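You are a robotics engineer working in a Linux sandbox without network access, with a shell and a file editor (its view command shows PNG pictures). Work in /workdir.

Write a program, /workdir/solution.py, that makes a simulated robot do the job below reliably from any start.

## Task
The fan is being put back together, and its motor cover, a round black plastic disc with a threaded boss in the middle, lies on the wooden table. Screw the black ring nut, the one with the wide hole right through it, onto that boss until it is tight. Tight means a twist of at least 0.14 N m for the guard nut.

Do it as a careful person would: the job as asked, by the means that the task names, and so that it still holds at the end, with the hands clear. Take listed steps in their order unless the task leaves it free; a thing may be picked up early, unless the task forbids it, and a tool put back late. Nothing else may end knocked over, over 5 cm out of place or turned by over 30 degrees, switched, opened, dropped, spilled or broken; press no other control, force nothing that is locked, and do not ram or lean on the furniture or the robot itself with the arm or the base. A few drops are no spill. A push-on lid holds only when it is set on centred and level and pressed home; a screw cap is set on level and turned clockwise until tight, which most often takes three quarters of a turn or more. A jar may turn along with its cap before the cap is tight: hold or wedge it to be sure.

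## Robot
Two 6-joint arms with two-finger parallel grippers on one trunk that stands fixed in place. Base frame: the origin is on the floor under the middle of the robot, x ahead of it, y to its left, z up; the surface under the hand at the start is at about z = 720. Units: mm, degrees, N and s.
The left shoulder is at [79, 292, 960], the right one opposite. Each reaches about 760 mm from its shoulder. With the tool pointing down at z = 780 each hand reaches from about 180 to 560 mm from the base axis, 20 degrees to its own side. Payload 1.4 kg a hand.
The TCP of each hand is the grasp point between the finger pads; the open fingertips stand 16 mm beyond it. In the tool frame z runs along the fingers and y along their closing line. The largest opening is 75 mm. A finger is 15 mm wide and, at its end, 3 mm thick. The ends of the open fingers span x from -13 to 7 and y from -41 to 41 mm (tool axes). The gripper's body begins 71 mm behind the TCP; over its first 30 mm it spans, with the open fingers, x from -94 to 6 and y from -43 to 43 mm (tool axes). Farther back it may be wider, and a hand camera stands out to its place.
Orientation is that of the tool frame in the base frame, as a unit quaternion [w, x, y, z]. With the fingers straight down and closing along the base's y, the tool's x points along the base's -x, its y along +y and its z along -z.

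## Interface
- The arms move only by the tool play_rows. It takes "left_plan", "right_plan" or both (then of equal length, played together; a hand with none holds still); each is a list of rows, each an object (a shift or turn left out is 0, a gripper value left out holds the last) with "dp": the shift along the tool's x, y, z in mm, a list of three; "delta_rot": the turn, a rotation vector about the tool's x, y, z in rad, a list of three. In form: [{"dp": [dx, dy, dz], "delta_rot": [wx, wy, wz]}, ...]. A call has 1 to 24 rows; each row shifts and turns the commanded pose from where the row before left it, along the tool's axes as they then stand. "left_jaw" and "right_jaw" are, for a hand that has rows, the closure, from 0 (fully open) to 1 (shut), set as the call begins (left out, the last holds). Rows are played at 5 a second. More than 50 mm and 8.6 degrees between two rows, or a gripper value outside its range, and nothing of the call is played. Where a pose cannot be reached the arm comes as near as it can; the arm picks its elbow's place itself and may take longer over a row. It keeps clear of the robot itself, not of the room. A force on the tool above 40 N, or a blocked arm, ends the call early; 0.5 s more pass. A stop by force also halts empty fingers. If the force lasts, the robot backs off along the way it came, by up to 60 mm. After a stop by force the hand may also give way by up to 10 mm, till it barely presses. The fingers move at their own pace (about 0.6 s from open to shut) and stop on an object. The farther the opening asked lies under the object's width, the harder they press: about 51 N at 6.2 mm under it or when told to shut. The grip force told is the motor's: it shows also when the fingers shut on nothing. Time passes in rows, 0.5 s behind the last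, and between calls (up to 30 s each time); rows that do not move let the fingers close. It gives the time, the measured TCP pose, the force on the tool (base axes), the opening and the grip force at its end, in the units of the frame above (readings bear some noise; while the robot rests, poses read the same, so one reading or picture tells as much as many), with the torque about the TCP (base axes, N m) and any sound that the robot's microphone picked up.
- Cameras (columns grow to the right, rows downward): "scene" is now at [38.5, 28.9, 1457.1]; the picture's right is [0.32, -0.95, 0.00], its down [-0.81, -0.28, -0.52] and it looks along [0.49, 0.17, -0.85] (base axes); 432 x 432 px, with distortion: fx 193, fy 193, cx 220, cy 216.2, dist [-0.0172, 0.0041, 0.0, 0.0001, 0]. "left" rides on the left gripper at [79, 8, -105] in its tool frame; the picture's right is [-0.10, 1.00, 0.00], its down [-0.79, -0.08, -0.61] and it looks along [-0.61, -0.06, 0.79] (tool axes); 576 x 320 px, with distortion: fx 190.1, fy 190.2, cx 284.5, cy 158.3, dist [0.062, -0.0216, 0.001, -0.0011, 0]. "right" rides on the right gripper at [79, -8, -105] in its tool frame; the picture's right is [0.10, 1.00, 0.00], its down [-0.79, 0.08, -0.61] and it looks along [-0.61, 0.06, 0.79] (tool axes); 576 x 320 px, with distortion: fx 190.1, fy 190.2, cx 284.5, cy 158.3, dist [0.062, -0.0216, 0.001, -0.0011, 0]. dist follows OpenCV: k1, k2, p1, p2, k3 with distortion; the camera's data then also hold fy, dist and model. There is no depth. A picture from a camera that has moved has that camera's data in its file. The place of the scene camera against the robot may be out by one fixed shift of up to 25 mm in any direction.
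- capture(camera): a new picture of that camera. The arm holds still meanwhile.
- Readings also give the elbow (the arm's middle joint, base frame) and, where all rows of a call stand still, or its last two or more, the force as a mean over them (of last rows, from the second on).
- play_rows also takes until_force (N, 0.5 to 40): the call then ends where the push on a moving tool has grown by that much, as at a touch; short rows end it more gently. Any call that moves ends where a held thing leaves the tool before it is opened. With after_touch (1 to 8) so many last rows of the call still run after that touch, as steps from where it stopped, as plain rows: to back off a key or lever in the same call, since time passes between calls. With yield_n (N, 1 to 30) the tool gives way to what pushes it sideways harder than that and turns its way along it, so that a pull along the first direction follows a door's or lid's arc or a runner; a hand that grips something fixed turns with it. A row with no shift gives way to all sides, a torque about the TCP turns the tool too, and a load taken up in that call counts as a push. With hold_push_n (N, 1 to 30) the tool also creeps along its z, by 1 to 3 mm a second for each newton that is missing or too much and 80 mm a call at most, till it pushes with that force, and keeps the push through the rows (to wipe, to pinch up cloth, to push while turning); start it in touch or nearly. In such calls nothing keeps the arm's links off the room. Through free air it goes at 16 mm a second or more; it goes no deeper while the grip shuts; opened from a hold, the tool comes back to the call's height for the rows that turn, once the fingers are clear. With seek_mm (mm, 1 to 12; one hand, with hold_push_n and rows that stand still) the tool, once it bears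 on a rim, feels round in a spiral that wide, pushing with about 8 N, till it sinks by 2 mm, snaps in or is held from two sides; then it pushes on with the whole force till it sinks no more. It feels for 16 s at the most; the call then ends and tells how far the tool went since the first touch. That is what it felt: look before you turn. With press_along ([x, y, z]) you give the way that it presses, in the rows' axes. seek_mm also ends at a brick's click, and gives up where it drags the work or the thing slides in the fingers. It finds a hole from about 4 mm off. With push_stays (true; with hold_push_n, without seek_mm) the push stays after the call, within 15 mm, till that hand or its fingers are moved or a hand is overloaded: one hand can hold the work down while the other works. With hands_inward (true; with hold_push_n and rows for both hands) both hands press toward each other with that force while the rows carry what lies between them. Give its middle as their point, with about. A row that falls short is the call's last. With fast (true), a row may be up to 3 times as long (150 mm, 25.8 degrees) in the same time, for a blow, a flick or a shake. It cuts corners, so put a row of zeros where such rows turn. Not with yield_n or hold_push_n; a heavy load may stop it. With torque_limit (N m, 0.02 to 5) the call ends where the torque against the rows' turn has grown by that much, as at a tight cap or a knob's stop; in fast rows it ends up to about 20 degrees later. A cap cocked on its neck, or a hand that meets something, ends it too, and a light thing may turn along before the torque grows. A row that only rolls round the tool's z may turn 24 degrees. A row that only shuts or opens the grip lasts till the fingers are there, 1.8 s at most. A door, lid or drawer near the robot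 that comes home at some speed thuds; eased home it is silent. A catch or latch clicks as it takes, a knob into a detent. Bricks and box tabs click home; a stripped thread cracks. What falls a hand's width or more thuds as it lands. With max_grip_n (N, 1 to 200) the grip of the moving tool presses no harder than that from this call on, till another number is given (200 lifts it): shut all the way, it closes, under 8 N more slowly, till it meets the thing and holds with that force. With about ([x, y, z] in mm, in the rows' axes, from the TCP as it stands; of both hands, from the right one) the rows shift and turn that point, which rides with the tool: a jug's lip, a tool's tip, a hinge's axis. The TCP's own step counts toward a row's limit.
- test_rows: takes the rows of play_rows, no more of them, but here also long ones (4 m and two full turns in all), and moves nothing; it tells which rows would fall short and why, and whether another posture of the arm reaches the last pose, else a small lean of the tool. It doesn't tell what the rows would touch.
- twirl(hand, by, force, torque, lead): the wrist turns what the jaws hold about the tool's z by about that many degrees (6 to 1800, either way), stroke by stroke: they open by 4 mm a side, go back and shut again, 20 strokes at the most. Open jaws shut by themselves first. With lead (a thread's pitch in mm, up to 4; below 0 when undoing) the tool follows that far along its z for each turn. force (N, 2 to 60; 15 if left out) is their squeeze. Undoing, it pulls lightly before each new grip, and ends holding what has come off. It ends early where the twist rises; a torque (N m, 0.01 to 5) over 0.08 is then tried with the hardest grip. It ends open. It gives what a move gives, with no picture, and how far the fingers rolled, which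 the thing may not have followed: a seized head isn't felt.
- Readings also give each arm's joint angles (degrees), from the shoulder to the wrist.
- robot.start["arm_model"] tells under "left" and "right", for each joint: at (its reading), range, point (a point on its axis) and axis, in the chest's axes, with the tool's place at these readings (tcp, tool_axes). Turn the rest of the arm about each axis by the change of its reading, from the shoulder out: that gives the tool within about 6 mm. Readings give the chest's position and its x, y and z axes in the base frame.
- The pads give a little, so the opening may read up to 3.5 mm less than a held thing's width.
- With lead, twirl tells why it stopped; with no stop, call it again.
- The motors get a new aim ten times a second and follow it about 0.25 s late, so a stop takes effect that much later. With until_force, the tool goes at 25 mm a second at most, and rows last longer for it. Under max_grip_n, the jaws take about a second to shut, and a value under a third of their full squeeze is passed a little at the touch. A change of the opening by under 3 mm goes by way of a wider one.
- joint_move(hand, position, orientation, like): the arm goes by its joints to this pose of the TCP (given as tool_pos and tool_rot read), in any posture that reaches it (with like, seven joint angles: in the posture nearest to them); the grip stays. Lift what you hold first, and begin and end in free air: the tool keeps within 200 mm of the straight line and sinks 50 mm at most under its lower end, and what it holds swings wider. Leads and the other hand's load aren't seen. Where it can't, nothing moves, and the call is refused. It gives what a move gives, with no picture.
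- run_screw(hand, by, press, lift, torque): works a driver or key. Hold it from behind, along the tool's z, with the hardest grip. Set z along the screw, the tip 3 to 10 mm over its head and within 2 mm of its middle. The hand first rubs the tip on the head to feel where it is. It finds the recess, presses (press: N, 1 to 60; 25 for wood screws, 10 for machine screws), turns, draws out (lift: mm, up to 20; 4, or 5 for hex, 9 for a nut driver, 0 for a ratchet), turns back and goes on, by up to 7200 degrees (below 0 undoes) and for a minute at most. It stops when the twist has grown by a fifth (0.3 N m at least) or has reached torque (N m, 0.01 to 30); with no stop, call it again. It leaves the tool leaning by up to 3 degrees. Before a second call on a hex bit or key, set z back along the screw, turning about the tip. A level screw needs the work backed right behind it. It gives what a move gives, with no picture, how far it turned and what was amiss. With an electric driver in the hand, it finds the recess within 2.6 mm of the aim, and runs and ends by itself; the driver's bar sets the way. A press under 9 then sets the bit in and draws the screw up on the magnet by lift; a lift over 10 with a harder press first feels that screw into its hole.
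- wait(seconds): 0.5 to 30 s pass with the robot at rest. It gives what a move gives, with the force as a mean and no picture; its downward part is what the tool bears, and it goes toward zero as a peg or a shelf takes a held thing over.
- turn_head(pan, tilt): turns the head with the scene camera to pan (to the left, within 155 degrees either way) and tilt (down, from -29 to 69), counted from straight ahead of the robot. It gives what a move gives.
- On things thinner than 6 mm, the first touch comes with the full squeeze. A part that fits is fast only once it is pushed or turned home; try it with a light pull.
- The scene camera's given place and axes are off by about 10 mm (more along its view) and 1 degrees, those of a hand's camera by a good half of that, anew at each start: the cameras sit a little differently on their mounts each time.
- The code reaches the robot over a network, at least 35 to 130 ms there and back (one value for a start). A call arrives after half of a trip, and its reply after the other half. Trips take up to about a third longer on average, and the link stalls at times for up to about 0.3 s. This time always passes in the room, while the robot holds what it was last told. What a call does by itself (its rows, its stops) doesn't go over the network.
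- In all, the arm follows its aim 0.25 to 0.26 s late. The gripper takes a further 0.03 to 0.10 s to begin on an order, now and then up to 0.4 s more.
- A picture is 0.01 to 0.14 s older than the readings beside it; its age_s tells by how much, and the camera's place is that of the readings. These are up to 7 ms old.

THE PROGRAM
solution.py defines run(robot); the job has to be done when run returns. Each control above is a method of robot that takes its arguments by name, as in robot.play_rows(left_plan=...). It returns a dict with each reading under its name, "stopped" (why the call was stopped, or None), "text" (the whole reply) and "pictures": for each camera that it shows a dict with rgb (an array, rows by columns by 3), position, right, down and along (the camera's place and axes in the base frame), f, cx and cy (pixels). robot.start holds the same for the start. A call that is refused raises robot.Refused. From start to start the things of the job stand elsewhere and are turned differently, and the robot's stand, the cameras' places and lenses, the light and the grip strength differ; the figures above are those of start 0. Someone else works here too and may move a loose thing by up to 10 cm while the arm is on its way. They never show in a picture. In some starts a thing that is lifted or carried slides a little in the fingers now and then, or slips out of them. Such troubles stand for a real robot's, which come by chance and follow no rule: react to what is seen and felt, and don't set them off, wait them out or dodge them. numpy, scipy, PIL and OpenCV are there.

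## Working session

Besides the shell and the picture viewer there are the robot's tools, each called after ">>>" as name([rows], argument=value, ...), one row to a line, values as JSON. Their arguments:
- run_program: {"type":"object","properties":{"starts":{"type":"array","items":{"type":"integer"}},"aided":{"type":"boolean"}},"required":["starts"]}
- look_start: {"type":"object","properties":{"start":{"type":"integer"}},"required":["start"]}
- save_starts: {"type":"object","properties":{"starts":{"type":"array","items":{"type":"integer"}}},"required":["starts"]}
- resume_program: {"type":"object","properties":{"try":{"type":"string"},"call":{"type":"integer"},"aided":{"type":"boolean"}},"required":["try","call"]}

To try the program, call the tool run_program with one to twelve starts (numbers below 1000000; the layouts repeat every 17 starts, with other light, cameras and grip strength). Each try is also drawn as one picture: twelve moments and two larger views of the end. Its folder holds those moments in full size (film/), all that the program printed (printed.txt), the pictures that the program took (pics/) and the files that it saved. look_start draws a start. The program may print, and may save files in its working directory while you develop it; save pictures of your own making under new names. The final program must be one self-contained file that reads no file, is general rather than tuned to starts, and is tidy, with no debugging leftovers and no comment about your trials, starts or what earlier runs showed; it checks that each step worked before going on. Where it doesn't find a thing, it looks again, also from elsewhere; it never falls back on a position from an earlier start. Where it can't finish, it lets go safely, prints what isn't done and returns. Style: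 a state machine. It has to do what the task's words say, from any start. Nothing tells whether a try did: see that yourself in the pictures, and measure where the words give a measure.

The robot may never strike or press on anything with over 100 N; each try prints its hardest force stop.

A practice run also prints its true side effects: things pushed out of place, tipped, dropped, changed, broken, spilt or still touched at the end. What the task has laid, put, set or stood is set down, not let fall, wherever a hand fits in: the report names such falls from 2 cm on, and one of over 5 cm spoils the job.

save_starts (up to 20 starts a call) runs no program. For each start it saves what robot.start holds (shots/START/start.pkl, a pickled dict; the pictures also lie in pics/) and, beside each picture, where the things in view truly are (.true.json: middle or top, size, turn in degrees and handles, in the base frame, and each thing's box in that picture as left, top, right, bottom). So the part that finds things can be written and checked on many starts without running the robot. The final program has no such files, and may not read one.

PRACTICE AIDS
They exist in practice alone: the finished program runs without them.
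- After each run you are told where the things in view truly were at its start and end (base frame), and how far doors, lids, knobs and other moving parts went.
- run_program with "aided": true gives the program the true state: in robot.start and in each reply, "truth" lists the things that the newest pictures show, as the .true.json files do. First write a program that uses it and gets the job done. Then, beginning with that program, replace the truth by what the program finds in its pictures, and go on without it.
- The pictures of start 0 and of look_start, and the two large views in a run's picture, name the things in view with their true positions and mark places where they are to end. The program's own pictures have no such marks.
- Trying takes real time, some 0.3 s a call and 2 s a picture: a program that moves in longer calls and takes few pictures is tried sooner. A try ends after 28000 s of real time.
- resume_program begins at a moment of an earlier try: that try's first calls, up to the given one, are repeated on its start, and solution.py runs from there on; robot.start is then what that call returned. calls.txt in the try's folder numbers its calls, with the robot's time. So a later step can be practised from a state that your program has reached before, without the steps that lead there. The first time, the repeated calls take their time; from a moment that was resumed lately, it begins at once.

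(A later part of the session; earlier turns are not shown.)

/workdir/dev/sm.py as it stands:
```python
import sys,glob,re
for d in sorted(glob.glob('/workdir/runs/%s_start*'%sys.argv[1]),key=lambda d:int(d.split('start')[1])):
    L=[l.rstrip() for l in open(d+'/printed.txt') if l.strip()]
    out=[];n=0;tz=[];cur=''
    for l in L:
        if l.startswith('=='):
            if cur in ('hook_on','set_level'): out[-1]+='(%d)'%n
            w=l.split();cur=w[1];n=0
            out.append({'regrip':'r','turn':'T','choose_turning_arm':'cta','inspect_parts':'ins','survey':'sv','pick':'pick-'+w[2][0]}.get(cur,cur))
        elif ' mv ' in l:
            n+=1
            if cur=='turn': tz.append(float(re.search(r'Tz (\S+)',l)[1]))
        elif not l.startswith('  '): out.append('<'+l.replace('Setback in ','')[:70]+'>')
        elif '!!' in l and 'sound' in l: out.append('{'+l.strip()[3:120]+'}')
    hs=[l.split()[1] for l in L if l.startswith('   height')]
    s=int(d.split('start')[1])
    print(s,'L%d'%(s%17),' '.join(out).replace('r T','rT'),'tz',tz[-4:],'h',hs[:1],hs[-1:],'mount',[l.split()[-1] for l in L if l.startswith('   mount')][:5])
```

```bash
cd /workdir; python3 dev/sm.py 024 | sed 's/ mount.*//; s/<Traceback.*//' | cut -c1-900; grep -h -A12 Traceback runs/024_start*/printed.txt | grep -v '^ *$' | head -30; grep ' rest ' runs/024_start*/printed.txt | cut -c1-170
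```

```text
1 L1 sv ins pick-r carry <FAULT at hook_on ('slide', 0, -3, 0)> hook_on(7) set_level <set_level: the nut does not sink to the thread>(3) recover sv search_cover cta <short end> tz [] h [] []
3 L3 sv ins pick-r carry <FAULT at hook_on ('slide', -6, -3, 0)> hook_on <hook_on: the nut does not go over the boss>(8) recover back_away carry hook_on(4) set_level(1) T cta <short end> tz [0.11, 0.1, 0.08, 0.09] h ['20.5'] ['20.5']
4 L4 sv ins pick-r carry hook_on <FAULT at set_level ('slide', 0, 0, -8)>(5) set_level <set_level: the nut does not sink to the thread>(3) recover sv search_cover cta <short end> tz [] h [] []
5 L5 sv ins pick-r carry <FAULT at hook_on ('slide', 6, -2, -6)> hook_on <hook_on: the nut does not go over the boss>(8) recover back_away carry hook_on(4) set_level(1) T cta <short end> tz [0.1, 0.1, 0.11, 0.01] h ['20.5'] ['20.5']
6 L6 sv ins pick-l carry hook_on <FAULT at set_level ('slide', 0, -7, 0)>(4) set_level <set_level: the nut does not sink to the thread>(3) recover back_away sv search_cover cta <short end> tz [] h [] []
7 L7 sv ins pick-r <FAULT at carry ('moved', 'cover', -60, 20)> carry <carry: the cover is not where it was expected> recover put_down sv ins pick-r carry hook_on(5) set_level(1) T cta <short end> tz [0.12, 0.09, 0.09, -0.01] h ['20.75'] ['20.75']
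8 L8 sv ins <inspect_parts: the cover is not where it was expected> recover sv ins pick-r <FAULT at carry ('moved', 'cover', 70, -60)> carry <carry: the cover is not where it was expected> recover put_down sv search_cover pick_off_cover <pick_off_cover: the cover is not where it was expected> recover sv search_cover pick_off_cover <pick_off_cover: the cover is not where it was expected> recover sv search_cover pick_off_cover <pick_off_cover: the cover is not where it was expected> recover sv search_cover pick_off_cover <pick_off_cover: the cover is not where it was expected> recover sv search_cover pick_off_cover <pick_off_cover: the cover is not where it was expected> recover sv search_cover pick_off_cover <pick_off_cover: the cover is not where it was expected> recover sv search_cover pick_off_cover <pick_off_cover: the cover is not where it was expected> recover sv search_cover pick_o
9 L9 sv ins pick-r carry hook_on(4) set_level(1) T cta <short end> tz [0.07, 0.06, 0.08, 0.02] h ['20.25'] ['20.25']
10 L10 sv ins pick-r carry hook_on <FAULT at set_level ('slide', 4, 3, 6)>(4) set_level(1) T cta <short end> tz [0.11, 0.13, 0.08, -0.03] h ['21.0'] ['21.0']
11 L11 sv ins pick-r <FAULT at carry ('moved', 'cover', -90, 40)> carry <carry: the cover is not where it was expected> recover put_down sv ins pick-r carry hook_on(5) set_level(1) T cta <short end> tz [0.05, 0.08, 0.04, 0.04] h ['20.5'] ['20.5']
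12 L12 sv ins pick-r carry <FAULT at hook_on ('slide', 0, -6, 0)> hook_on <hook_on: the nut does not go over the boss>(8) recover back_away carry hook_on(4) set_level(1) T cta <short end> tz [0.09, 0.11, 0.05, -0.1] h ['21.0'] ['21.0']
14 L14 sv ins pick-l carry hook_on <FAULT at set_level ('slide', 0, -3, 8)>(5) set_level(2) T cta <short end> tz [0.0, 0.08, 0.09, -0.05] h ['18.0'] ['18.0']
runs/024_start1/printed.txt:   rest [ 0.   0.  28.6] tilt 0 TRUE [267  37 750] y43 t0 [267  37 736] y91 t0
runs/024_start4/printed.txt:   rest [ 0.   0.  28.6] tilt 0 TRUE [306 -15 750] y27 t0 [306 -15 736] y62 t0
runs/024_start6/printed.txt:   rest [ 0.   0.  29.8] tilt 0 TRUE [482  76 750] y-21 t0 [482  76 736] y129 t0
runs/024_start8/printed.txt:   rest [-56.9 -18.5  14.4] tilt 14 TRUE [387 -39 735] y-20 t14 [443 -19 736] y19 t0
runs/024_start8/printed.txt:   rest [-56.9 -18.5  14.4] tilt 14 TRUE [386 -39 735] y-22 t14 [443 -19 736] y19 t0
runs/024_start8/printed.txt:   rest [-56.9 -18.5  14.4] tilt 14 TRUE [386 -39 735] y-22 t14 [443 -19 736] y19 t0
runs/024_start8/printed.txt:   rest [-56.9 -18.5  14.4] tilt 14 TRUE [386 -39 735] y-22 t14 [443 -19 736] y19 t0
runs/024_start8/printed.txt:   rest [-56.9 -18.5  14.4] tilt 14 TRUE [386 -39 735] y-22 t14 [443 -19 736] y19 t0
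runs/024_start8/printed.txt:   rest [-56.9 -18.5  14.4] tilt 14 TRUE [386 -39 735] y-22 t14 [443 -19 736] y19 t0
runs/024_start8/printed.txt:   rest [-53.2 -17.3  14.7] tilt 14 TRUE [389 -38 735] y-23 t14 [443 -19 736] y19 t0
runs/024_start8/printed.txt:   rest [-55.  -17.9  14.5] tilt 14 TRUE [389 -38 735] y-23 t14 [443 -19 736] y19 t0
```

```bash
cd /workdir && grep -v '^ *$' runs/024_start8/printed.txt | head -16 | cut -c1-170; grep -v '^ *$' runs/024_start8/printed.txt | awk '/== pick_off/{f=1} /== recover/{f=0} f' | grep -v ' mv '| head -32 | cut -c1-185
```

```text
== survey right 0.0 cpu 0
   #2 mv r 3.1 [ 301.5 -299.9  949.7] hd 0 e [ 1.5  0.1 -0.3] [0.  0.1 0.2] F [2.8, 1.2, 0.3] Tz 0.0 w 75.2
   #4 mv l 6.2 [302.4 300.6 948.4] hd 0 e [ 2.4  0.5 -1.6] [0.5 0.1 0.1] F [3.6, -0.4, 0.9] Tz 0.05 w 74.9
   spot [417.  54. 720.]
   spot [552. -48. 720.]
== inspect_parts right 7.5 cpu 1
   #9 mv r 11.5 [415.1  56.6 827.3] hd 45 e [-2.   2.5  2.3] [ 0.4 -0.1  0.2] F [-3.7, -4.3, -0.5] Tz -0.07 w 75.2
   mount [-0.9 -4.2 -0.5] [0.2 0.4 0.3] 0.88
   #10 cover [447.3   8.7 690.8] [ -3.8 -25.4] h1 s0.59 v0.69 GRIP [-23.9 103.8 102.8] TRUE [566 -71 728] y-45 t0 [444 -18 736] y19 t0
Setback in inspect_parts: the cover is not where it was expected
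== recover right 11.5 cpu 1
== survey right 11.5 cpu 1
   #12 mv r 15.2 [ 300.6 -301.8  948.7] hd 0 e [ 0.7 -1.7 -1.3] [-0.8  0.7  0.5] F [4.2, 0.0, 1.3] Tz 0.03 w 75.2
   spot [438.   3. 720.]
   spot [552. -48. 720.]
== inspect_parts right 16.2 cpu 1
== pick_off_cover right 112.4 cpu 5
   #245 cover [440.6  -2.8 730.3] [-1.2 -3.5] h0 s1.00 v0.74 GRIP [-57.  -22.   63.3] TRUE [387 -39 735] y-20 t14 [443 -19 736] y19 t0
   #247 cover [439.2  -3.4 729.1] [-1.  -3.6] h0 s0.98 v0.54 GRIP [-57.8 -16.8  41.5] TRUE [387 -39 735] y-20 t14 [443 -19 736] y19 t0
   #247 nut [380.9 -25.2 736. ] [-11.4  -3.9] h-163 s0.83 v0.17 grip [ 7.4  2.6 31.6] lean 19.9 roll 2.7 TRUE [387 -39 735] y-20 t14 [443 -19 736] y19 t0
   #249 cover [439.3  -4.8 729.1] [-0.9 -3.6] h0 s0.97 v0.38 GRIP [-57.2 -16.2  29.8] TRUE [387 -39 735] y-20 t14 [443 -19 736] y19 t0
   #249 nut [382.6 -25.7 733.7] [-10.4  -4.1] h-162 s0.78 v0.19 grip [ 4.5  3.4 22.8] lean 21.0 roll 2.3 TRUE [387 -39 735] y-20 t14 [443 -19 736] y19 t0
   #251 cover [444.5  11.2 734.2] [-0.9 -3.6] h0 s0.00 v0.00 GRIP [-62.  -36.8  15.7] TRUE [386 -39 735] y-22 t14 [443 -19 736] y19 t0
Setback in pick_off_cover: the cover is not where it was expected
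== pick_off_cover right 173.4 cpu 8
   #379 cover [440.7  -2.9 730.2] [-1.2 -3.5] h0 s1.00 v0.73 GRIP [-56.9 -21.9  63.2] TRUE [386 -39 735] y-22 t14 [443 -19 736] y19 t0
   #381 cover [439.5  -3.3 729.2] [-0.9 -3.7] h0 s0.98 v0.53 GRIP [-56.9 -18.1  41.6] TRUE [386 -39 735] y-22 t14 [443 -19 736] y19 t0
   #381 nut [378.9 -25.7 737.5] [-11.2  -4.6] h-162 s0.83 v0.18 grip [ 9.9  1.2 29.8] lean 20.1 roll 2.1 TRUE [386 -39 735] y-22 t14 [443 -19 736] y19 t0
   #383 cover [439.1  -3.9 729.2] [-1.  -3.6] h0 s0.97 v0.37 GRIP [-58.5 -17.7  29.2] TRUE [386 -39 735] y-22 t14 [443 -19 736] y19 t0
   #383 nut [381.3 -24.7 734. ] [-10.7  -5. ] h-162 s0.83 v0.18 grip [ 3.8  2.1 21.8] lean 20.0 roll 1.8 TRUE [386 -39 735] y-22 t14 [443 -19 736] y19 t0
   #385 cover [443.7  14.  734.3] [-1.  -3.6] h0 s0.00 v0.00 GRIP [-62.1 -37.3  16.1] TRUE [386 -39 735] y-22 t14 [443 -19 736] y19 t0
Setback in pick_off_cover: the cover is not where it was expected
== pick_off_cover right 234.3 cpu 12
   #513 cover [440.9  -3.  730.3] [-1.3 -3.5] h0 s1.00 v0.73 GRIP [-56.6 -21.6  62.6] TRUE [386 -39 735] y-22 t14 [443 -19 736] y19 t0
   #515 cover [439.6  -3.4 729.1] [-1.  -3.7] h0 s0.98 v0.54 GRIP [-56.3 -17.   42.3] TRUE [386 -39 735] y-22 t14 [443 -19 736] y19 t0
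   #515 nut [381.1 -24.3 735. ] [-10.9  -5.5] h-162 s0.94 v0.18 grip [ 9.   1.9 33. ] lean 19.9 roll 0.8 TRUE [386 -39 735] y-22 t14 [443 -19 736] y19 t0
   #517 cover [439.9  -5.4 729.1] [-0.9 -3.6] h0 s0.97 v0.37 GRIP [-57.9 -16.2  29.1] TRUE [386 -39 735] y-22 t14 [443 -19 736] y19 t0
   #517 nut [382.9 -25.8 733.4] [-11.   -4.7] h-162 s0.78 v0.18 grip [ 4.1  3.1 22.4] lean 20.2 roll 2.1 TRUE [386 -39 735] y-22 t14 [443 -19 736] y19 t0
   #519 cover [445.1  10.6 734.4] [-0.9 -3.6] h0 s0.00 v0.00 GRIP [-63.1 -37.1  15.1] TRUE [386 -39 735] y-22 t14 [443 -19 736] y19 t0
Setback in pick_off_cover: the cover is not where it was expected
== pick_off_cover right 294.9 cpu 15
   #647 cover [440.6  -2.9 730.3] [-1.3 -3.6] h0 s1.00 v0.74 GRIP [-57.6 -21.6  62.3] TRUE [386 -39 735] y-22 t14 [443 -19 736] y19 t0
   #649 cover [439.3  -3.  729.2] [-1.  -3.6] h0 s0.98 v0.54 GRIP [-56.8 -17.3  41.9] TRUE [386 -39 735] y-22 t14 [443 -19 736] y19 t0
   #649 nut [380.3 -24.3 735.9] [-11.5  -5.3] h-162 s0.89 v0.18 grip [ 9.   1.8 31.8] lean 19.8 roll 1.4 TRUE [386 -39 735] y-22 t14 [443 -19 736] y19 t0
   #651 cover [439.8  -4.8 728.7] [-0.8 -3.7] h0 s0.97 v0.37 GRIP [-57.7 -16.3  30.2] TRUE [386 -39 735] y-22 t14 [443 -19 736] y19 t0
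   #651 nut [381.4 -25.9 733.8] [-10.2  -4.5] h-162 s0.83 v0.18 grip [ 5.5  3.1 22.4] lean 21.1 roll 2.1 TRUE [386 -39 735] y-22 t14 [443 -19 736] y19 t0
   #653 cover [432.4  -7.9 731.6] [-0.8 -3.7] h0 s0.00 v0.00 GRIP [-49.4 -17.5  16.6] TRUE [386 -39 735] y-22 t14 [443 -19 736] y19 t0
Setback in pick_off_cover: the cover is not where it was expected
```

```bash
cd /workdir/dev && cat core.py
```

```text
"""Screw the fan's ring nut on to the threaded boss of the motor cover until it is tight.

The head camera finds both parts roughly. The arms are soft and their readings are off, so every fine
move is made relative to the parts' outlines as the working hand's camera sees them. Lengths are in mm,
headings and leans in degrees.
"""
from contextlib import suppress
from copy import copy
from itertools import groupby, product

import cv2
import numpy as np
from scipy import ndimage
from scipy.optimize import lsq_linear
from scipy.spatial.transform import Rotation

# The parts, in mm. A solid is a list of rings: inner radius, outer radius, bottom, top.
TABLE_Z = 720.0
NUT_HEIGHT, NUT_HOLE, NUT_BODY, NUT_FLANGE, NUT_RIB = 15.5, 20.0, 28.6, 32.7, 33.5
COVER_RIM, COVER_SEAT, COVER_HEIGHT = 63.0, 12.0, 32.0
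NUT_SOLID = [(NUT_HOLE, NUT_FLANGE, 0, 2.5), (NUT_HOLE, NUT_BODY, 0, NUT_HEIGHT)]
COVER_SOLID = [(0, COVER_RIM, 0, 2), (0, 41, 0, COVER_SEAT), (0, 20, 0, COVER_HEIGHT)]

# A finger's outline as its hand's camera sees it: tool x, y outward from the pad, tool z.
FINGER = np.array([(-28, -0.2, -18), (-14, -0.8, 0), (-5, -0.1, 14), (1, -0.1, 16), (7.2, 0, 15.5),
                   (7.2, 2.5, 15.5), (7.2, 4.3, 6), (7.2, 6.2, -6), (7.2, 10, -18), (7.2, 21.9, -46)])
FINGER_SAMPLES = (8, 8, 3, 2, 4, 4, 5, 6, 12)
GRIP_POINT = np.array([0.0, 0.0, 9.5])

AHEAD, UP = np.array([1.0, 0.0, 0.0]), np.array([0.0, 0.0, 1.0])
CLOCK = np.radians(np.arange(0, 360, 30))
WORK_CENTRE = np.array([480.0, 0.0, TABLE_Z])

# Heights of the nut's underside over the table, in mm.
CARRY_HEIGHT, HOOKED, ON_THREAD, SEATED = 44.0, 27.5, 22.0, 15.0
PITCH = 2.5
HOOK_TILT = 8.0

# How the nut can lie on or against the cover, from screwed down, over hanging on the boss and leaning
# on the boss or the seat, to flat beside it: distance and height of its underside's middle, outward tilt.
RESTS = np.array([(0, SEATED, 0), (0, ON_THREAD, 0), (0.5, 25, 12), (2.5, 26, 28), (10, 27, 32), (27, 22, 38),
                  (34, 22, 36), (50, 7.5, 15), (62, 6.5, 13), (76, 2, 4), (94, 0, 0), (110, 0, 0)])

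# Pressing down while turning makes the table hold the cover against the twist.
TURN_PUSH = 22.0  # N
TIGHT_TWIST = 0.22  # N m over the twist of the free-running nut

REACH, EASY_REACH = 615.0, 450.0
LEANS = (14, 20, 25, 30, 35, 40, 7, 0)  # In order of preference.
LOW_LEAN = 30
MAX_SETBACKS, MAX_STEPS = 10, 150


# ---------------------------------------------------------------- geometry

def unit(v):
    v = np.asarray(v, float)
    return v / np.maximum(np.linalg.norm(v, axis=-1, keepdims=True), 1e-9)


def rot(vector):
    return Rotation.from_rotvec(vector).as_matrix()


def rotvec(matrix):
    return Rotation.from_matrix(matrix).as_rotvec()


def spin(degrees):
    return rot(UP * np.radians(degrees))


def wrap(degrees, period=360.0):
    return (degrees + period / 2) % period - period / 2


def angle_between(a, b):
    return np.degrees(np.arctan2(np.linalg.norm(np.cross(a, b)), a @ b))


def circle(radius, height, angles):
    return np.stack([radius * np.cos(angles), radius * np.sin(angles), height + 0 * angles], -1)


def cylinder(radius, bottom, top):
    angles = np.radians(np.arange(0, 360, 15))
    return np.vstack([circle(radius, bottom, angles), circle(radius, top, angles)])


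class Pose:
    """A rigid frame: origin p and axes R (as columns)."""

    def __init__(self, p=(0, 0, 0), R=np.eye(3)):
        self.p, self.R = np.array(p, float), np.array(R, float)

    def __matmul__(self, other):
        return Pose(self.p + self.R @ other.p, self.R @ other.R)

    def __call__(self, points):
        return np.asarray(points, float) @ self.R.T + self.p

    def inv(self):
        return Pose(-self.R.T @ self.p, self.R.T)

    def shifted(self, by):
        return Pose(self.p + by, self.R)

    @property
    def axis(self):
        return self.R[:, 2]


def grasp(point, heading, lean):
    """The tool pose with its grip point at point, the fingers leaning out towards heading."""
    R = spin(heading) @ rot([0, -np.radians(lean), 0]) @ np.diag([-1.0, 1.0, -1.0])
    return Pose(np.asarray(point, float) - R @ GRIP_POINT, R)


def heading_of(tool):
    return np.degrees(np.arctan2(-tool.R[0, 1], tool.R[1, 1]))


def lean_of(tool):
    return np.degrees(np.arctan2(-tool.R[2, 0], -tool.R[2, 2]))


def resting_poses():
    """Every pose, in the cover's frame, in which the nut may lie on or against the cover."""
    rests = np.vstack([np.linspace(a, b, 6, endpoint=False) for a, b in zip(RESTS, RESTS[1:])])
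    turns = [Pose(R=spin(angle)) for angle in range(0, 360, 3)]
    return [turn @ Pose((distance, 0, height), rot([0, np.radians(tilt), 0]))
            for distance, height, tilt in rests for turn in turns]


# ---------------------------------------------------------------- outlines

def blocked(solid, eye, points, ribs=False):
    """Which sight lines from eye through points meet the solid."""
    way = (points - eye) / (points[:, 2:] - eye[2])
    hit = np.zeros(len(points), bool)
    for inner, outer, bottom, top in solid:
        cut = eye + way * (np.linspace(bottom, top, 9)[:, None, None] - eye[2])
        radius = np.hypot(cut[..., 0], cut[..., 1])
        hit |= ((radius >= inner) & (radius <= outer)).any(0)
        if ribs:
            off_rib = np.abs(wrap(np.degrees(np.arctan2(cut[..., 1], cut[..., 0])), 60))
            hit |= ((radius >= outer) & (radius <= NUT_RIB + 1) & (off_rib < 6)).any(0)
    return hit


def ring_outline(solid, edges, eye, ribs=False, count=72):
    """Points and tangents of those circular edges that stand against the background."""
    angles = np.linspace(0, 2 * np.pi, count, endpoint=False)
    points, tangents = [], []
    for radius, height, side in edges:
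        free = ~blocked(solid, eye, circle(radius + 0.1 * side, height, angles), ribs)
        free &= ~blocked(solid, eye, circle(radius + 3 * side, height, angles), ribs)
        points.append(circle(radius, height, angles[free]))
        tangents.append(circle(-side, 0, angles[free] + np.pi / 2))
    return np.vstack(points), np.vstack(tangents)


def cover_outline(eye):
    return ring_outline(COVER_SOLID, [(COVER_RIM, 0, 1), (COVER_RIM, 2, 1)], eye, count=120)


def nut_outline(eye, ribs=False):
    edges = [(NUT_FLANGE, 0, 1), (NUT_FLANGE, 2.5, 1), (NUT_BODY, NUT_HEIGHT, 1),
             (NUT_HOLE, 0, -1), (NUT_HOLE, NUT_HEIGHT, -1)]
    return ring_outline(NUT_SOLID, edges, eye, ribs)


def ribbed_nut_outline(eye):
    return nut_outline(eye, ribs=True)


def finger_outline(width):
    points, tangents = [], []
    for side in (-1, 1):
        corners = (FINGER + [0, width / 2, 0]) * [1, side, 1]
        for a, b, count in zip(corners[:-1], corners[1:], FINGER_SAMPLES):
            spread = 0.3 if np.linalg.norm(b - a) < 4 else 1.0
            share = 0.5 + spread * ((np.arange(count) + 0.5) / count - 0.5)
            points.append(a + (b - a) * share[:, None])
            tangents.append(np.tile(unit(b - a) * side, (count, 1)))
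    return np.vstack(points), np.vstack(tangents)


# ---------------------------------------------------------------- pictures

def lattice(*spans):
    """All points of a box grid; each span is (half extent, step)."""
    axes = [np.arange(-(half // step), half // step + 1) * step for half, step in spans]
    return np.stack(np.meshgrid(*axes, indexing="ij"), -1).reshape(-1, len(spans)).astype(float)


class View:
    """One picture with its camera, in which dark outlines are searched and fitted."""

    def __init__(self, picture, mount=Pose()):
        axes = np.array([picture["right"], picture["down"], picture["along"]], float).T
        self.camera = Pose(picture["position"], rot(rotvec(axes))) @ mount
        self.focal = np.array([picture["f"], picture.get("fy", picture["f"])], float)
        self.centre = np.array([picture["cx"], picture["cy"]], float)
        self.lens = np.array(picture.get("dist", np.zeros(5)), float)
        self.rgb = np.asarray(picture["rgb"])
        smooth = cv2.GaussianBlur(self.rgb.astype(np.float32), (0, 0), 1.5)
        self.brown = (smooth[..., 0] - smooth[..., 2]) / (smooth.sum(-1) + 30)
        # Bright and brown is high, dark and grey is low, so that shadowed wood stays apart from black.
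        self.tone = self.rgb.astype(np.float32) @ np.array([0.8, 0.2, -0.5], np.float32)
        self.log_tone = np.log(np.maximum(cv2.GaussianBlur(self.tone, (0, 0), 0.7), 0) + 8)
        self.usable = np.zeros(self.tone.shape, np.uint8)
        self.usable[3:-3, 3:-3] = 1

    def copy(self):
        twin = copy(self)
        twin.usable = self.usable.copy()
        return twin

    def project(self, points):
        local = self.camera.inv()(points)
        depth = np.maximum(local[..., 2], 1.0)
        x, y = local[..., 0] / depth, local[..., 1] / depth
        r2 = np.minimum(x * x + y * y, 3.6)
        k1, k2, p1, p2, k3 = self.lens
        gain = 1 + r2 * (k1 + r2 * (k2 + r2 * k3)) + 2 * np.clip(p1 * y + p2 * x, -0.1, 0.1)
        return np.stack([x * gain + p2 * r2, y * gain + p1 * r2], -1) * self.focal + self.centre

    @staticmethod
    def sample(image, pixels, order=1):
        return ndimage.map_coordinates(image, [pixels[..., 1], pixels[..., 0]], order=order, mode="nearest")

    def sees(self, pixels):
        return self.sample(self.usable, pixels, 0) > 0

    def hide(self, points, margin=3):
        """Leave the convex hull of these points out of every search."""
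        hull = cv2.convexHull(np.clip(self.project(points), -3000, 3000).round().astype(np.int32))
        cv2.fillPoly(self.usable, [hull], 0)
        cv2.polylines(self.usable, [hull], True, 0, 2 * margin)

    def hide_fingers(self, tool, width):
        root = np.array([(-60, 0, -45), (7, 27, -57), (7, 0, -70)])
        for side in (-1, 1):
            for part in (FINGER[1:-1], np.vstack([FINGER[[0, 1, -2, -1]], root])):
                self.hide(tool((part + [0, width / 2, 0]) * [1, side, 1]))
        self.hide(tool([(7, y, z) for y in (-62, 0, 62) for z in (-51, -110)]))

    def hide_cover(self, cover):
        for _, radius, bottom, top in COVER_SOLID:
            self.hide(cover(cylinder(radius, bottom, top)), 2)

    def brownness(self, points):
        """How much like bare wood the picture is at each of these points that it shows."""
        pixels = self.project(points)
        return self.sample(self.brown, pixels[self.sees(pixels)])

    def spot(self, body, surround, hole=None):
        """Where on the table something dark of this shape lies on lighter ground; None if nowhere."""
        places = lattice((330, 3), (450, 3), (0, 1)) + WORK_CENTRE
        places = places[self.sees(self.project(places))]

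        def tones(points):
            return np.sort(self.sample(self.log_tone, self.project(places[:, None] + points)), 1)

        dark = tones(body)
        contrast = tones(surround)[:, 2] - dark[:, -len(body) // 6]
        if hole is not None:
            contrast = np.minimum(contrast, 2 * (tones(hole)[:, 0] - dark.mean(1)))
        for best in np.argsort(-contrast)[:60]:
            ground = self.brownness(places[best] + surround)
            if contrast[best] > 0.3 and (ground > 0.06).sum() >= 0.6 * len(surround):
                return Pose(places[best])
        return None

    def spot_nut(self):
        return self.spot(circle(25, 10, CLOCK), circle(46, 6, CLOCK), [UP * 8])

    def spot_cover(self):
        return self.spot(np.vstack([circle(52, 1, CLOCK), circle(28, 12, CLOCK[::2])]), circle(74, 1, CLOCK))

    def edge_normals(self, points, tangents):
        pixels = self.project(points)
        along = unit(self.project(points + 0.3 * tangents) - pixels)
        return pixels, np.stack([along[:, 1], -along[:, 0]], -1)

    def search(self, outline, pose, shifts, gap=2.0, contrast=0.5):
        """The shift of pose at which the outline best parts dark from light."""
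        points, tangents = outline(pose.inv()(self.camera.p))
        points, tangents = pose(points[::2]), tangents[::2] @ pose.R.T
        normals = self.edge_normals(points, tangents)[1] * gap
        pixels = self.project(points + shifts[:, None])
        step = self.sample(self.log_tone, pixels + normals) - self.sample(self.log_tone, pixels - normals)
        score = np.where(self.sees(pixels), np.tanh(np.maximum(step, 0) / contrast), 0.3).sum(1)
        return pose.shifted(shifts[score.argmax()])

    def find_edges(self, pixels, normals, reach):
        """The offset of the best dark-to-light step along each normal, and whether it is distinct."""
        offsets = np.arange(-reach - 2.5, reach + 2.55, 0.1)
        profile = self.sample(self.tone, pixels[:, None] + normals[:, None] * offsets[:, None])
        slope = ndimage.gaussian_filter1d(profile, 7, order=1, axis=1)
        best = slope[:, 25:-25].argmax(1) + 25
        rows = np.arange(len(pixels))
        ratio = (profile[rows, best + 20] + 8) / (np.maximum(profile[rows, best - 20], 0) + 8)
        return offsets[best], (ratio > 1.15) & (np.abs(offsets[best]) < reach - 0.05)

    def fit(self, outline, pose, slack_mm=10.0, slack_deg=(4.0, 4.0, 0.01), reaches=(4, 3, 2, 2)):
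        """Pull the outline on to the picture's edges.

        Returns the pose, the share of the visible outline that met an edge, and the share visible.
        """
        stiffness = 1 / np.r_[[slack_mm] * 3, np.radians(slack_deg)] ** 2
        nudges = np.diag([0.05] * 3 + [0.0005] * 3)
        change, support, visible = np.zeros(6), 0.0, 0.0

        def moved(by):
            return pose @ Pose(by[:3], rot(by[3:]))

        for reach in reaches:
            now = moved(change)
            points, tangents = outline(now.inv()(self.camera.p))
            pixels, normals = self.edge_normals(now(points), tangents @ now.R.T)
            seen = self.sees(pixels)
            if seen.sum() < 12:
                return pose, 0.0, 0.0
            offsets, distinct = self.find_edges(pixels, normals, reach)
            edges = pixels + normals * offsets[:, None]

            def misfit(by):
                return ((self.project(moved(by)(points)) - edges) * normals).sum(1)

            for scale in (reach / 2, reach / 4, reach / 6):
                miss = misfit(change)
                slopes = np.stack([(misfit(change + n) - miss) / n.sum() for n in nudges], 1)
                weighted = slopes.T * (seen & distinct) / (scale ** 2 + miss ** 2) * scale ** 2 / 0.5 ** 2
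                change -= np.linalg.solve(weighted @ slopes + np.diag(stiffness),
                                          weighted @ miss + stiffness * change)
            support = (distinct & (np.abs(misfit(change)) < 0.8))[seen].mean()
            visible = seen.mean()
        return moved(change), support, visible

    def turn_to_ribs(self, nut):
        """The nut's pose turned about its axis so that its x points at a rib."""
        eye = nut.inv()(self.camera.p)
        angles = np.radians(np.arange(360.0))
        total, count = np.zeros(60), np.zeros(60)
        for radius, height in ((31, 14.5), (32.5, 14.5), (32, 11)):
            points = circle(radius, height, angles)
            pixels = self.project(nut(points))
            use = self.sees(pixels) & ~blocked(NUT_SOLID, eye, points)
            if use.any():
                tone = self.sample(self.log_tone, pixels)
                total += (use * (tone - tone[use].mean())).reshape(6, 60).sum(0)
                count += use.reshape(6, 60).sum(0)
        tone = ndimage.gaussian_filter1d(total / (count + 1), 1.5, mode="wrap")
        return nut @ Pose(R=spin(wrap(tone.argmin(), 60)))

    def rough_shifts(self, pose, span):
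        """Trial shifts across and along the line of sight to pose."""
        sight = unit(pose.p - self.camera.p)
        across = unit(np.cross(sight, self.camera.R[:, 1]))
        step = max(1.5, 2 * np.linalg.norm(pose.p - self.camera.p) / self.focal[0])
        grid = lattice((span, step), (span, step), (min(span, 20), 4 * step))
        return grid @ np.array([across, np.cross(sight, across), sight])

    def measure_nut(self, guess, span, slack_deg=4.0):
        slack = (slack_deg, slack_deg, 0.01)
        nut = self.search(nut_outline, guess, self.rough_shifts(guess, span))
        nut = self.turn_to_ribs(self.fit(nut_outline, nut, slack_deg=slack)[0])
        return self.fit(ribbed_nut_outline, nut, slack_deg=slack, reaches=(2, 2))

    def measure_cover(self, guess, span):
        return self.fit(cover_outline, self.search(cover_outline, guess, self.rough_shifts(guess, span)))

    def measure_nut_height(self, cover):
        """How high the nut sits on the boss, from its top edge against the table; None if that is not seen."""
        self.hide(cover(cylinder(COVER_RIM, 0, 2)), 2)
        heights, contrasts = np.arange(10, 36, 0.25), []
        for height in heights:
            nut = cover @ Pose(UP * height)
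            points, tangents = ring_outline(NUT_SOLID, [(NUT_BODY, NUT_HEIGHT, 1)], nut.inv()(self.camera.p))
            pixels, normals = self.edge_normals(nut(points), tangents @ nut.R.T)
            step = self.sample(self.log_tone, pixels + normals) - self.sample(self.log_tone, pixels - normals)
            contrasts.append(np.maximum(step, 0) @ self.sees(pixels))
        return heights[np.argmax(contrasts)] if max(contrasts) > 6 else None

    def rate_rests(self, cover, rests):
        """How well a nut in each of these poses on the cover explains what stands out against the table."""
        def shell(grown):
            angles = np.radians(np.arange(0, 360, 10))
            points = np.vstack([circle(NUT_FLANGE + grown, 1, angles),
                                circle(NUT_BODY + 0.7 * grown, NUT_HEIGHT + 0.7 * grown, angles)])
            return self.project(cover([rest(points) for rest in rests]))

        self.hide_cover(cover)
        inner, outer = shell(-2), shell(2.5)
        step = self.sample(self.log_tone, outer) - self.sample(self.log_tone, inner)
        bare = self.sample(self.brown, inner) > 0.6 * np.median(self.brownness(cover(cylinder(80, 0, 0))))
        return (self.sees(inner) * np.where(bare, -1, np.tanh(2 * np.maximum(step, 0)))).sum(1)

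    def measure_mount(self, tool, width):
        """How the camera really sits against its given place, from where it sees the fingers."""
        fingers = finger_outline(width)
        shifts = lattice((14, 1.4), (14, 1.4), (27, 3)) @ self.camera.R.T
        seen = self.search(lambda eye: fingers, tool, shifts, contrast=0.3)
        seen, support, _ = self.fit(lambda eye: fingers, seen, slack_deg=(0.4, 0.4, 0.4))
        return self.camera.inv() @ tool @ seen.inv() @ self.camera, support


# ---------------------------------------------------------------- arms

class Chain:
    """An arm's kinematics, from the model that the robot gives."""

    WEIGHTS = np.array([1.0, 1.0, 1.0, 500.0, 500.0, 500.0])  # Of a miss in mm and in radians.

    def __init__(self, start, side):
        model = start["arm_model"][side]
        chest = Pose(start["chest position"], np.array(start["chest axes"], float).T)
        self.used = [i for i, (low, high) in enumerate(model["range"]) if high > low]
        self.count = len(model["range"])
        self.home = np.radians(model["at"])[self.used]
        self.limits = np.radians(model["range"])[self.used]
        self.limits[2, 0] = np.radians(28)  # Keeps the elbow short of stretched.
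        self.points = chest(np.array(model["point"])[self.used])
        self.axes = unit(np.array(model["axis"])[self.used] @ chest.R.T)
        self.tool = chest @ Pose(model["tcp"], rot(rotvec(np.array(model["tool_axes"], float).T)))

    def forward(self, angles):
        link, points, axes = Pose(), [], []
        for point, axis, turn in zip(self.points, self.axes, rot(self.axes * (angles - self.home)[:, None])):
            points.append(link(point))
            axes.append(link.R @ axis)
            link = link @ Pose(point - turn @ point, turn)
        tool = link @ self.tool
        return tool, np.vstack([np.cross(axes, tool.p - np.array(points)).T, np.array(axes).T])

    def solve(self, target):
        """Joint angles for this pose, or for one a little short of it with the elbow at its limit; else None."""
        angles = self.home.copy()

        def damped_step():
            return np.linalg.solve(jacobian.T @ jacobian + 25 * np.eye(len(angles)), jacobian.T @ miss)

        for _ in range(30):
            tool, jacobian = self.forward(angles)
            miss = np.r_[target.p - tool.p, rotvec(target.R @ tool.R.T)] * self.WEIGHTS
            jacobian *= self.WEIGHTS[:, None]
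            step = damped_step()
            if angles[2] <= self.limits[2, 0] and step[2] < 0:
                jacobian[:, 2] = 0
                step = damped_step()
            if np.abs(step).max() < 1e-4:
                break
            angles += step * min(1, 0.5 / np.abs(step).max())
            angles[2] = max(angles[2], self.limits[2, 0])
        return angles if np.linalg.norm(miss) < 15 else None

    def all_joints(self, angles):
        readings = np.zeros(self.count)
        readings[self.used] = np.degrees(angles)
        return readings.tolist()

    def margin(self, target):
        """Degrees left to the nearest joint limit at this pose; negative if it is out of reach."""
        angles = self.solve(target)
        if angles is None:
            return -90.0
        return np.degrees(min((angles - self.limits[:, 0]).min(), (self.limits[:, 1] - angles).min()))

    def bearing(self, point):
        return np.degrees(np.arctan2(*(point[:2] - self.points[0, :2])[::-1]))

    def distance(self, point):
        return np.linalg.norm(point[:2] - self.points[0, :2])
```

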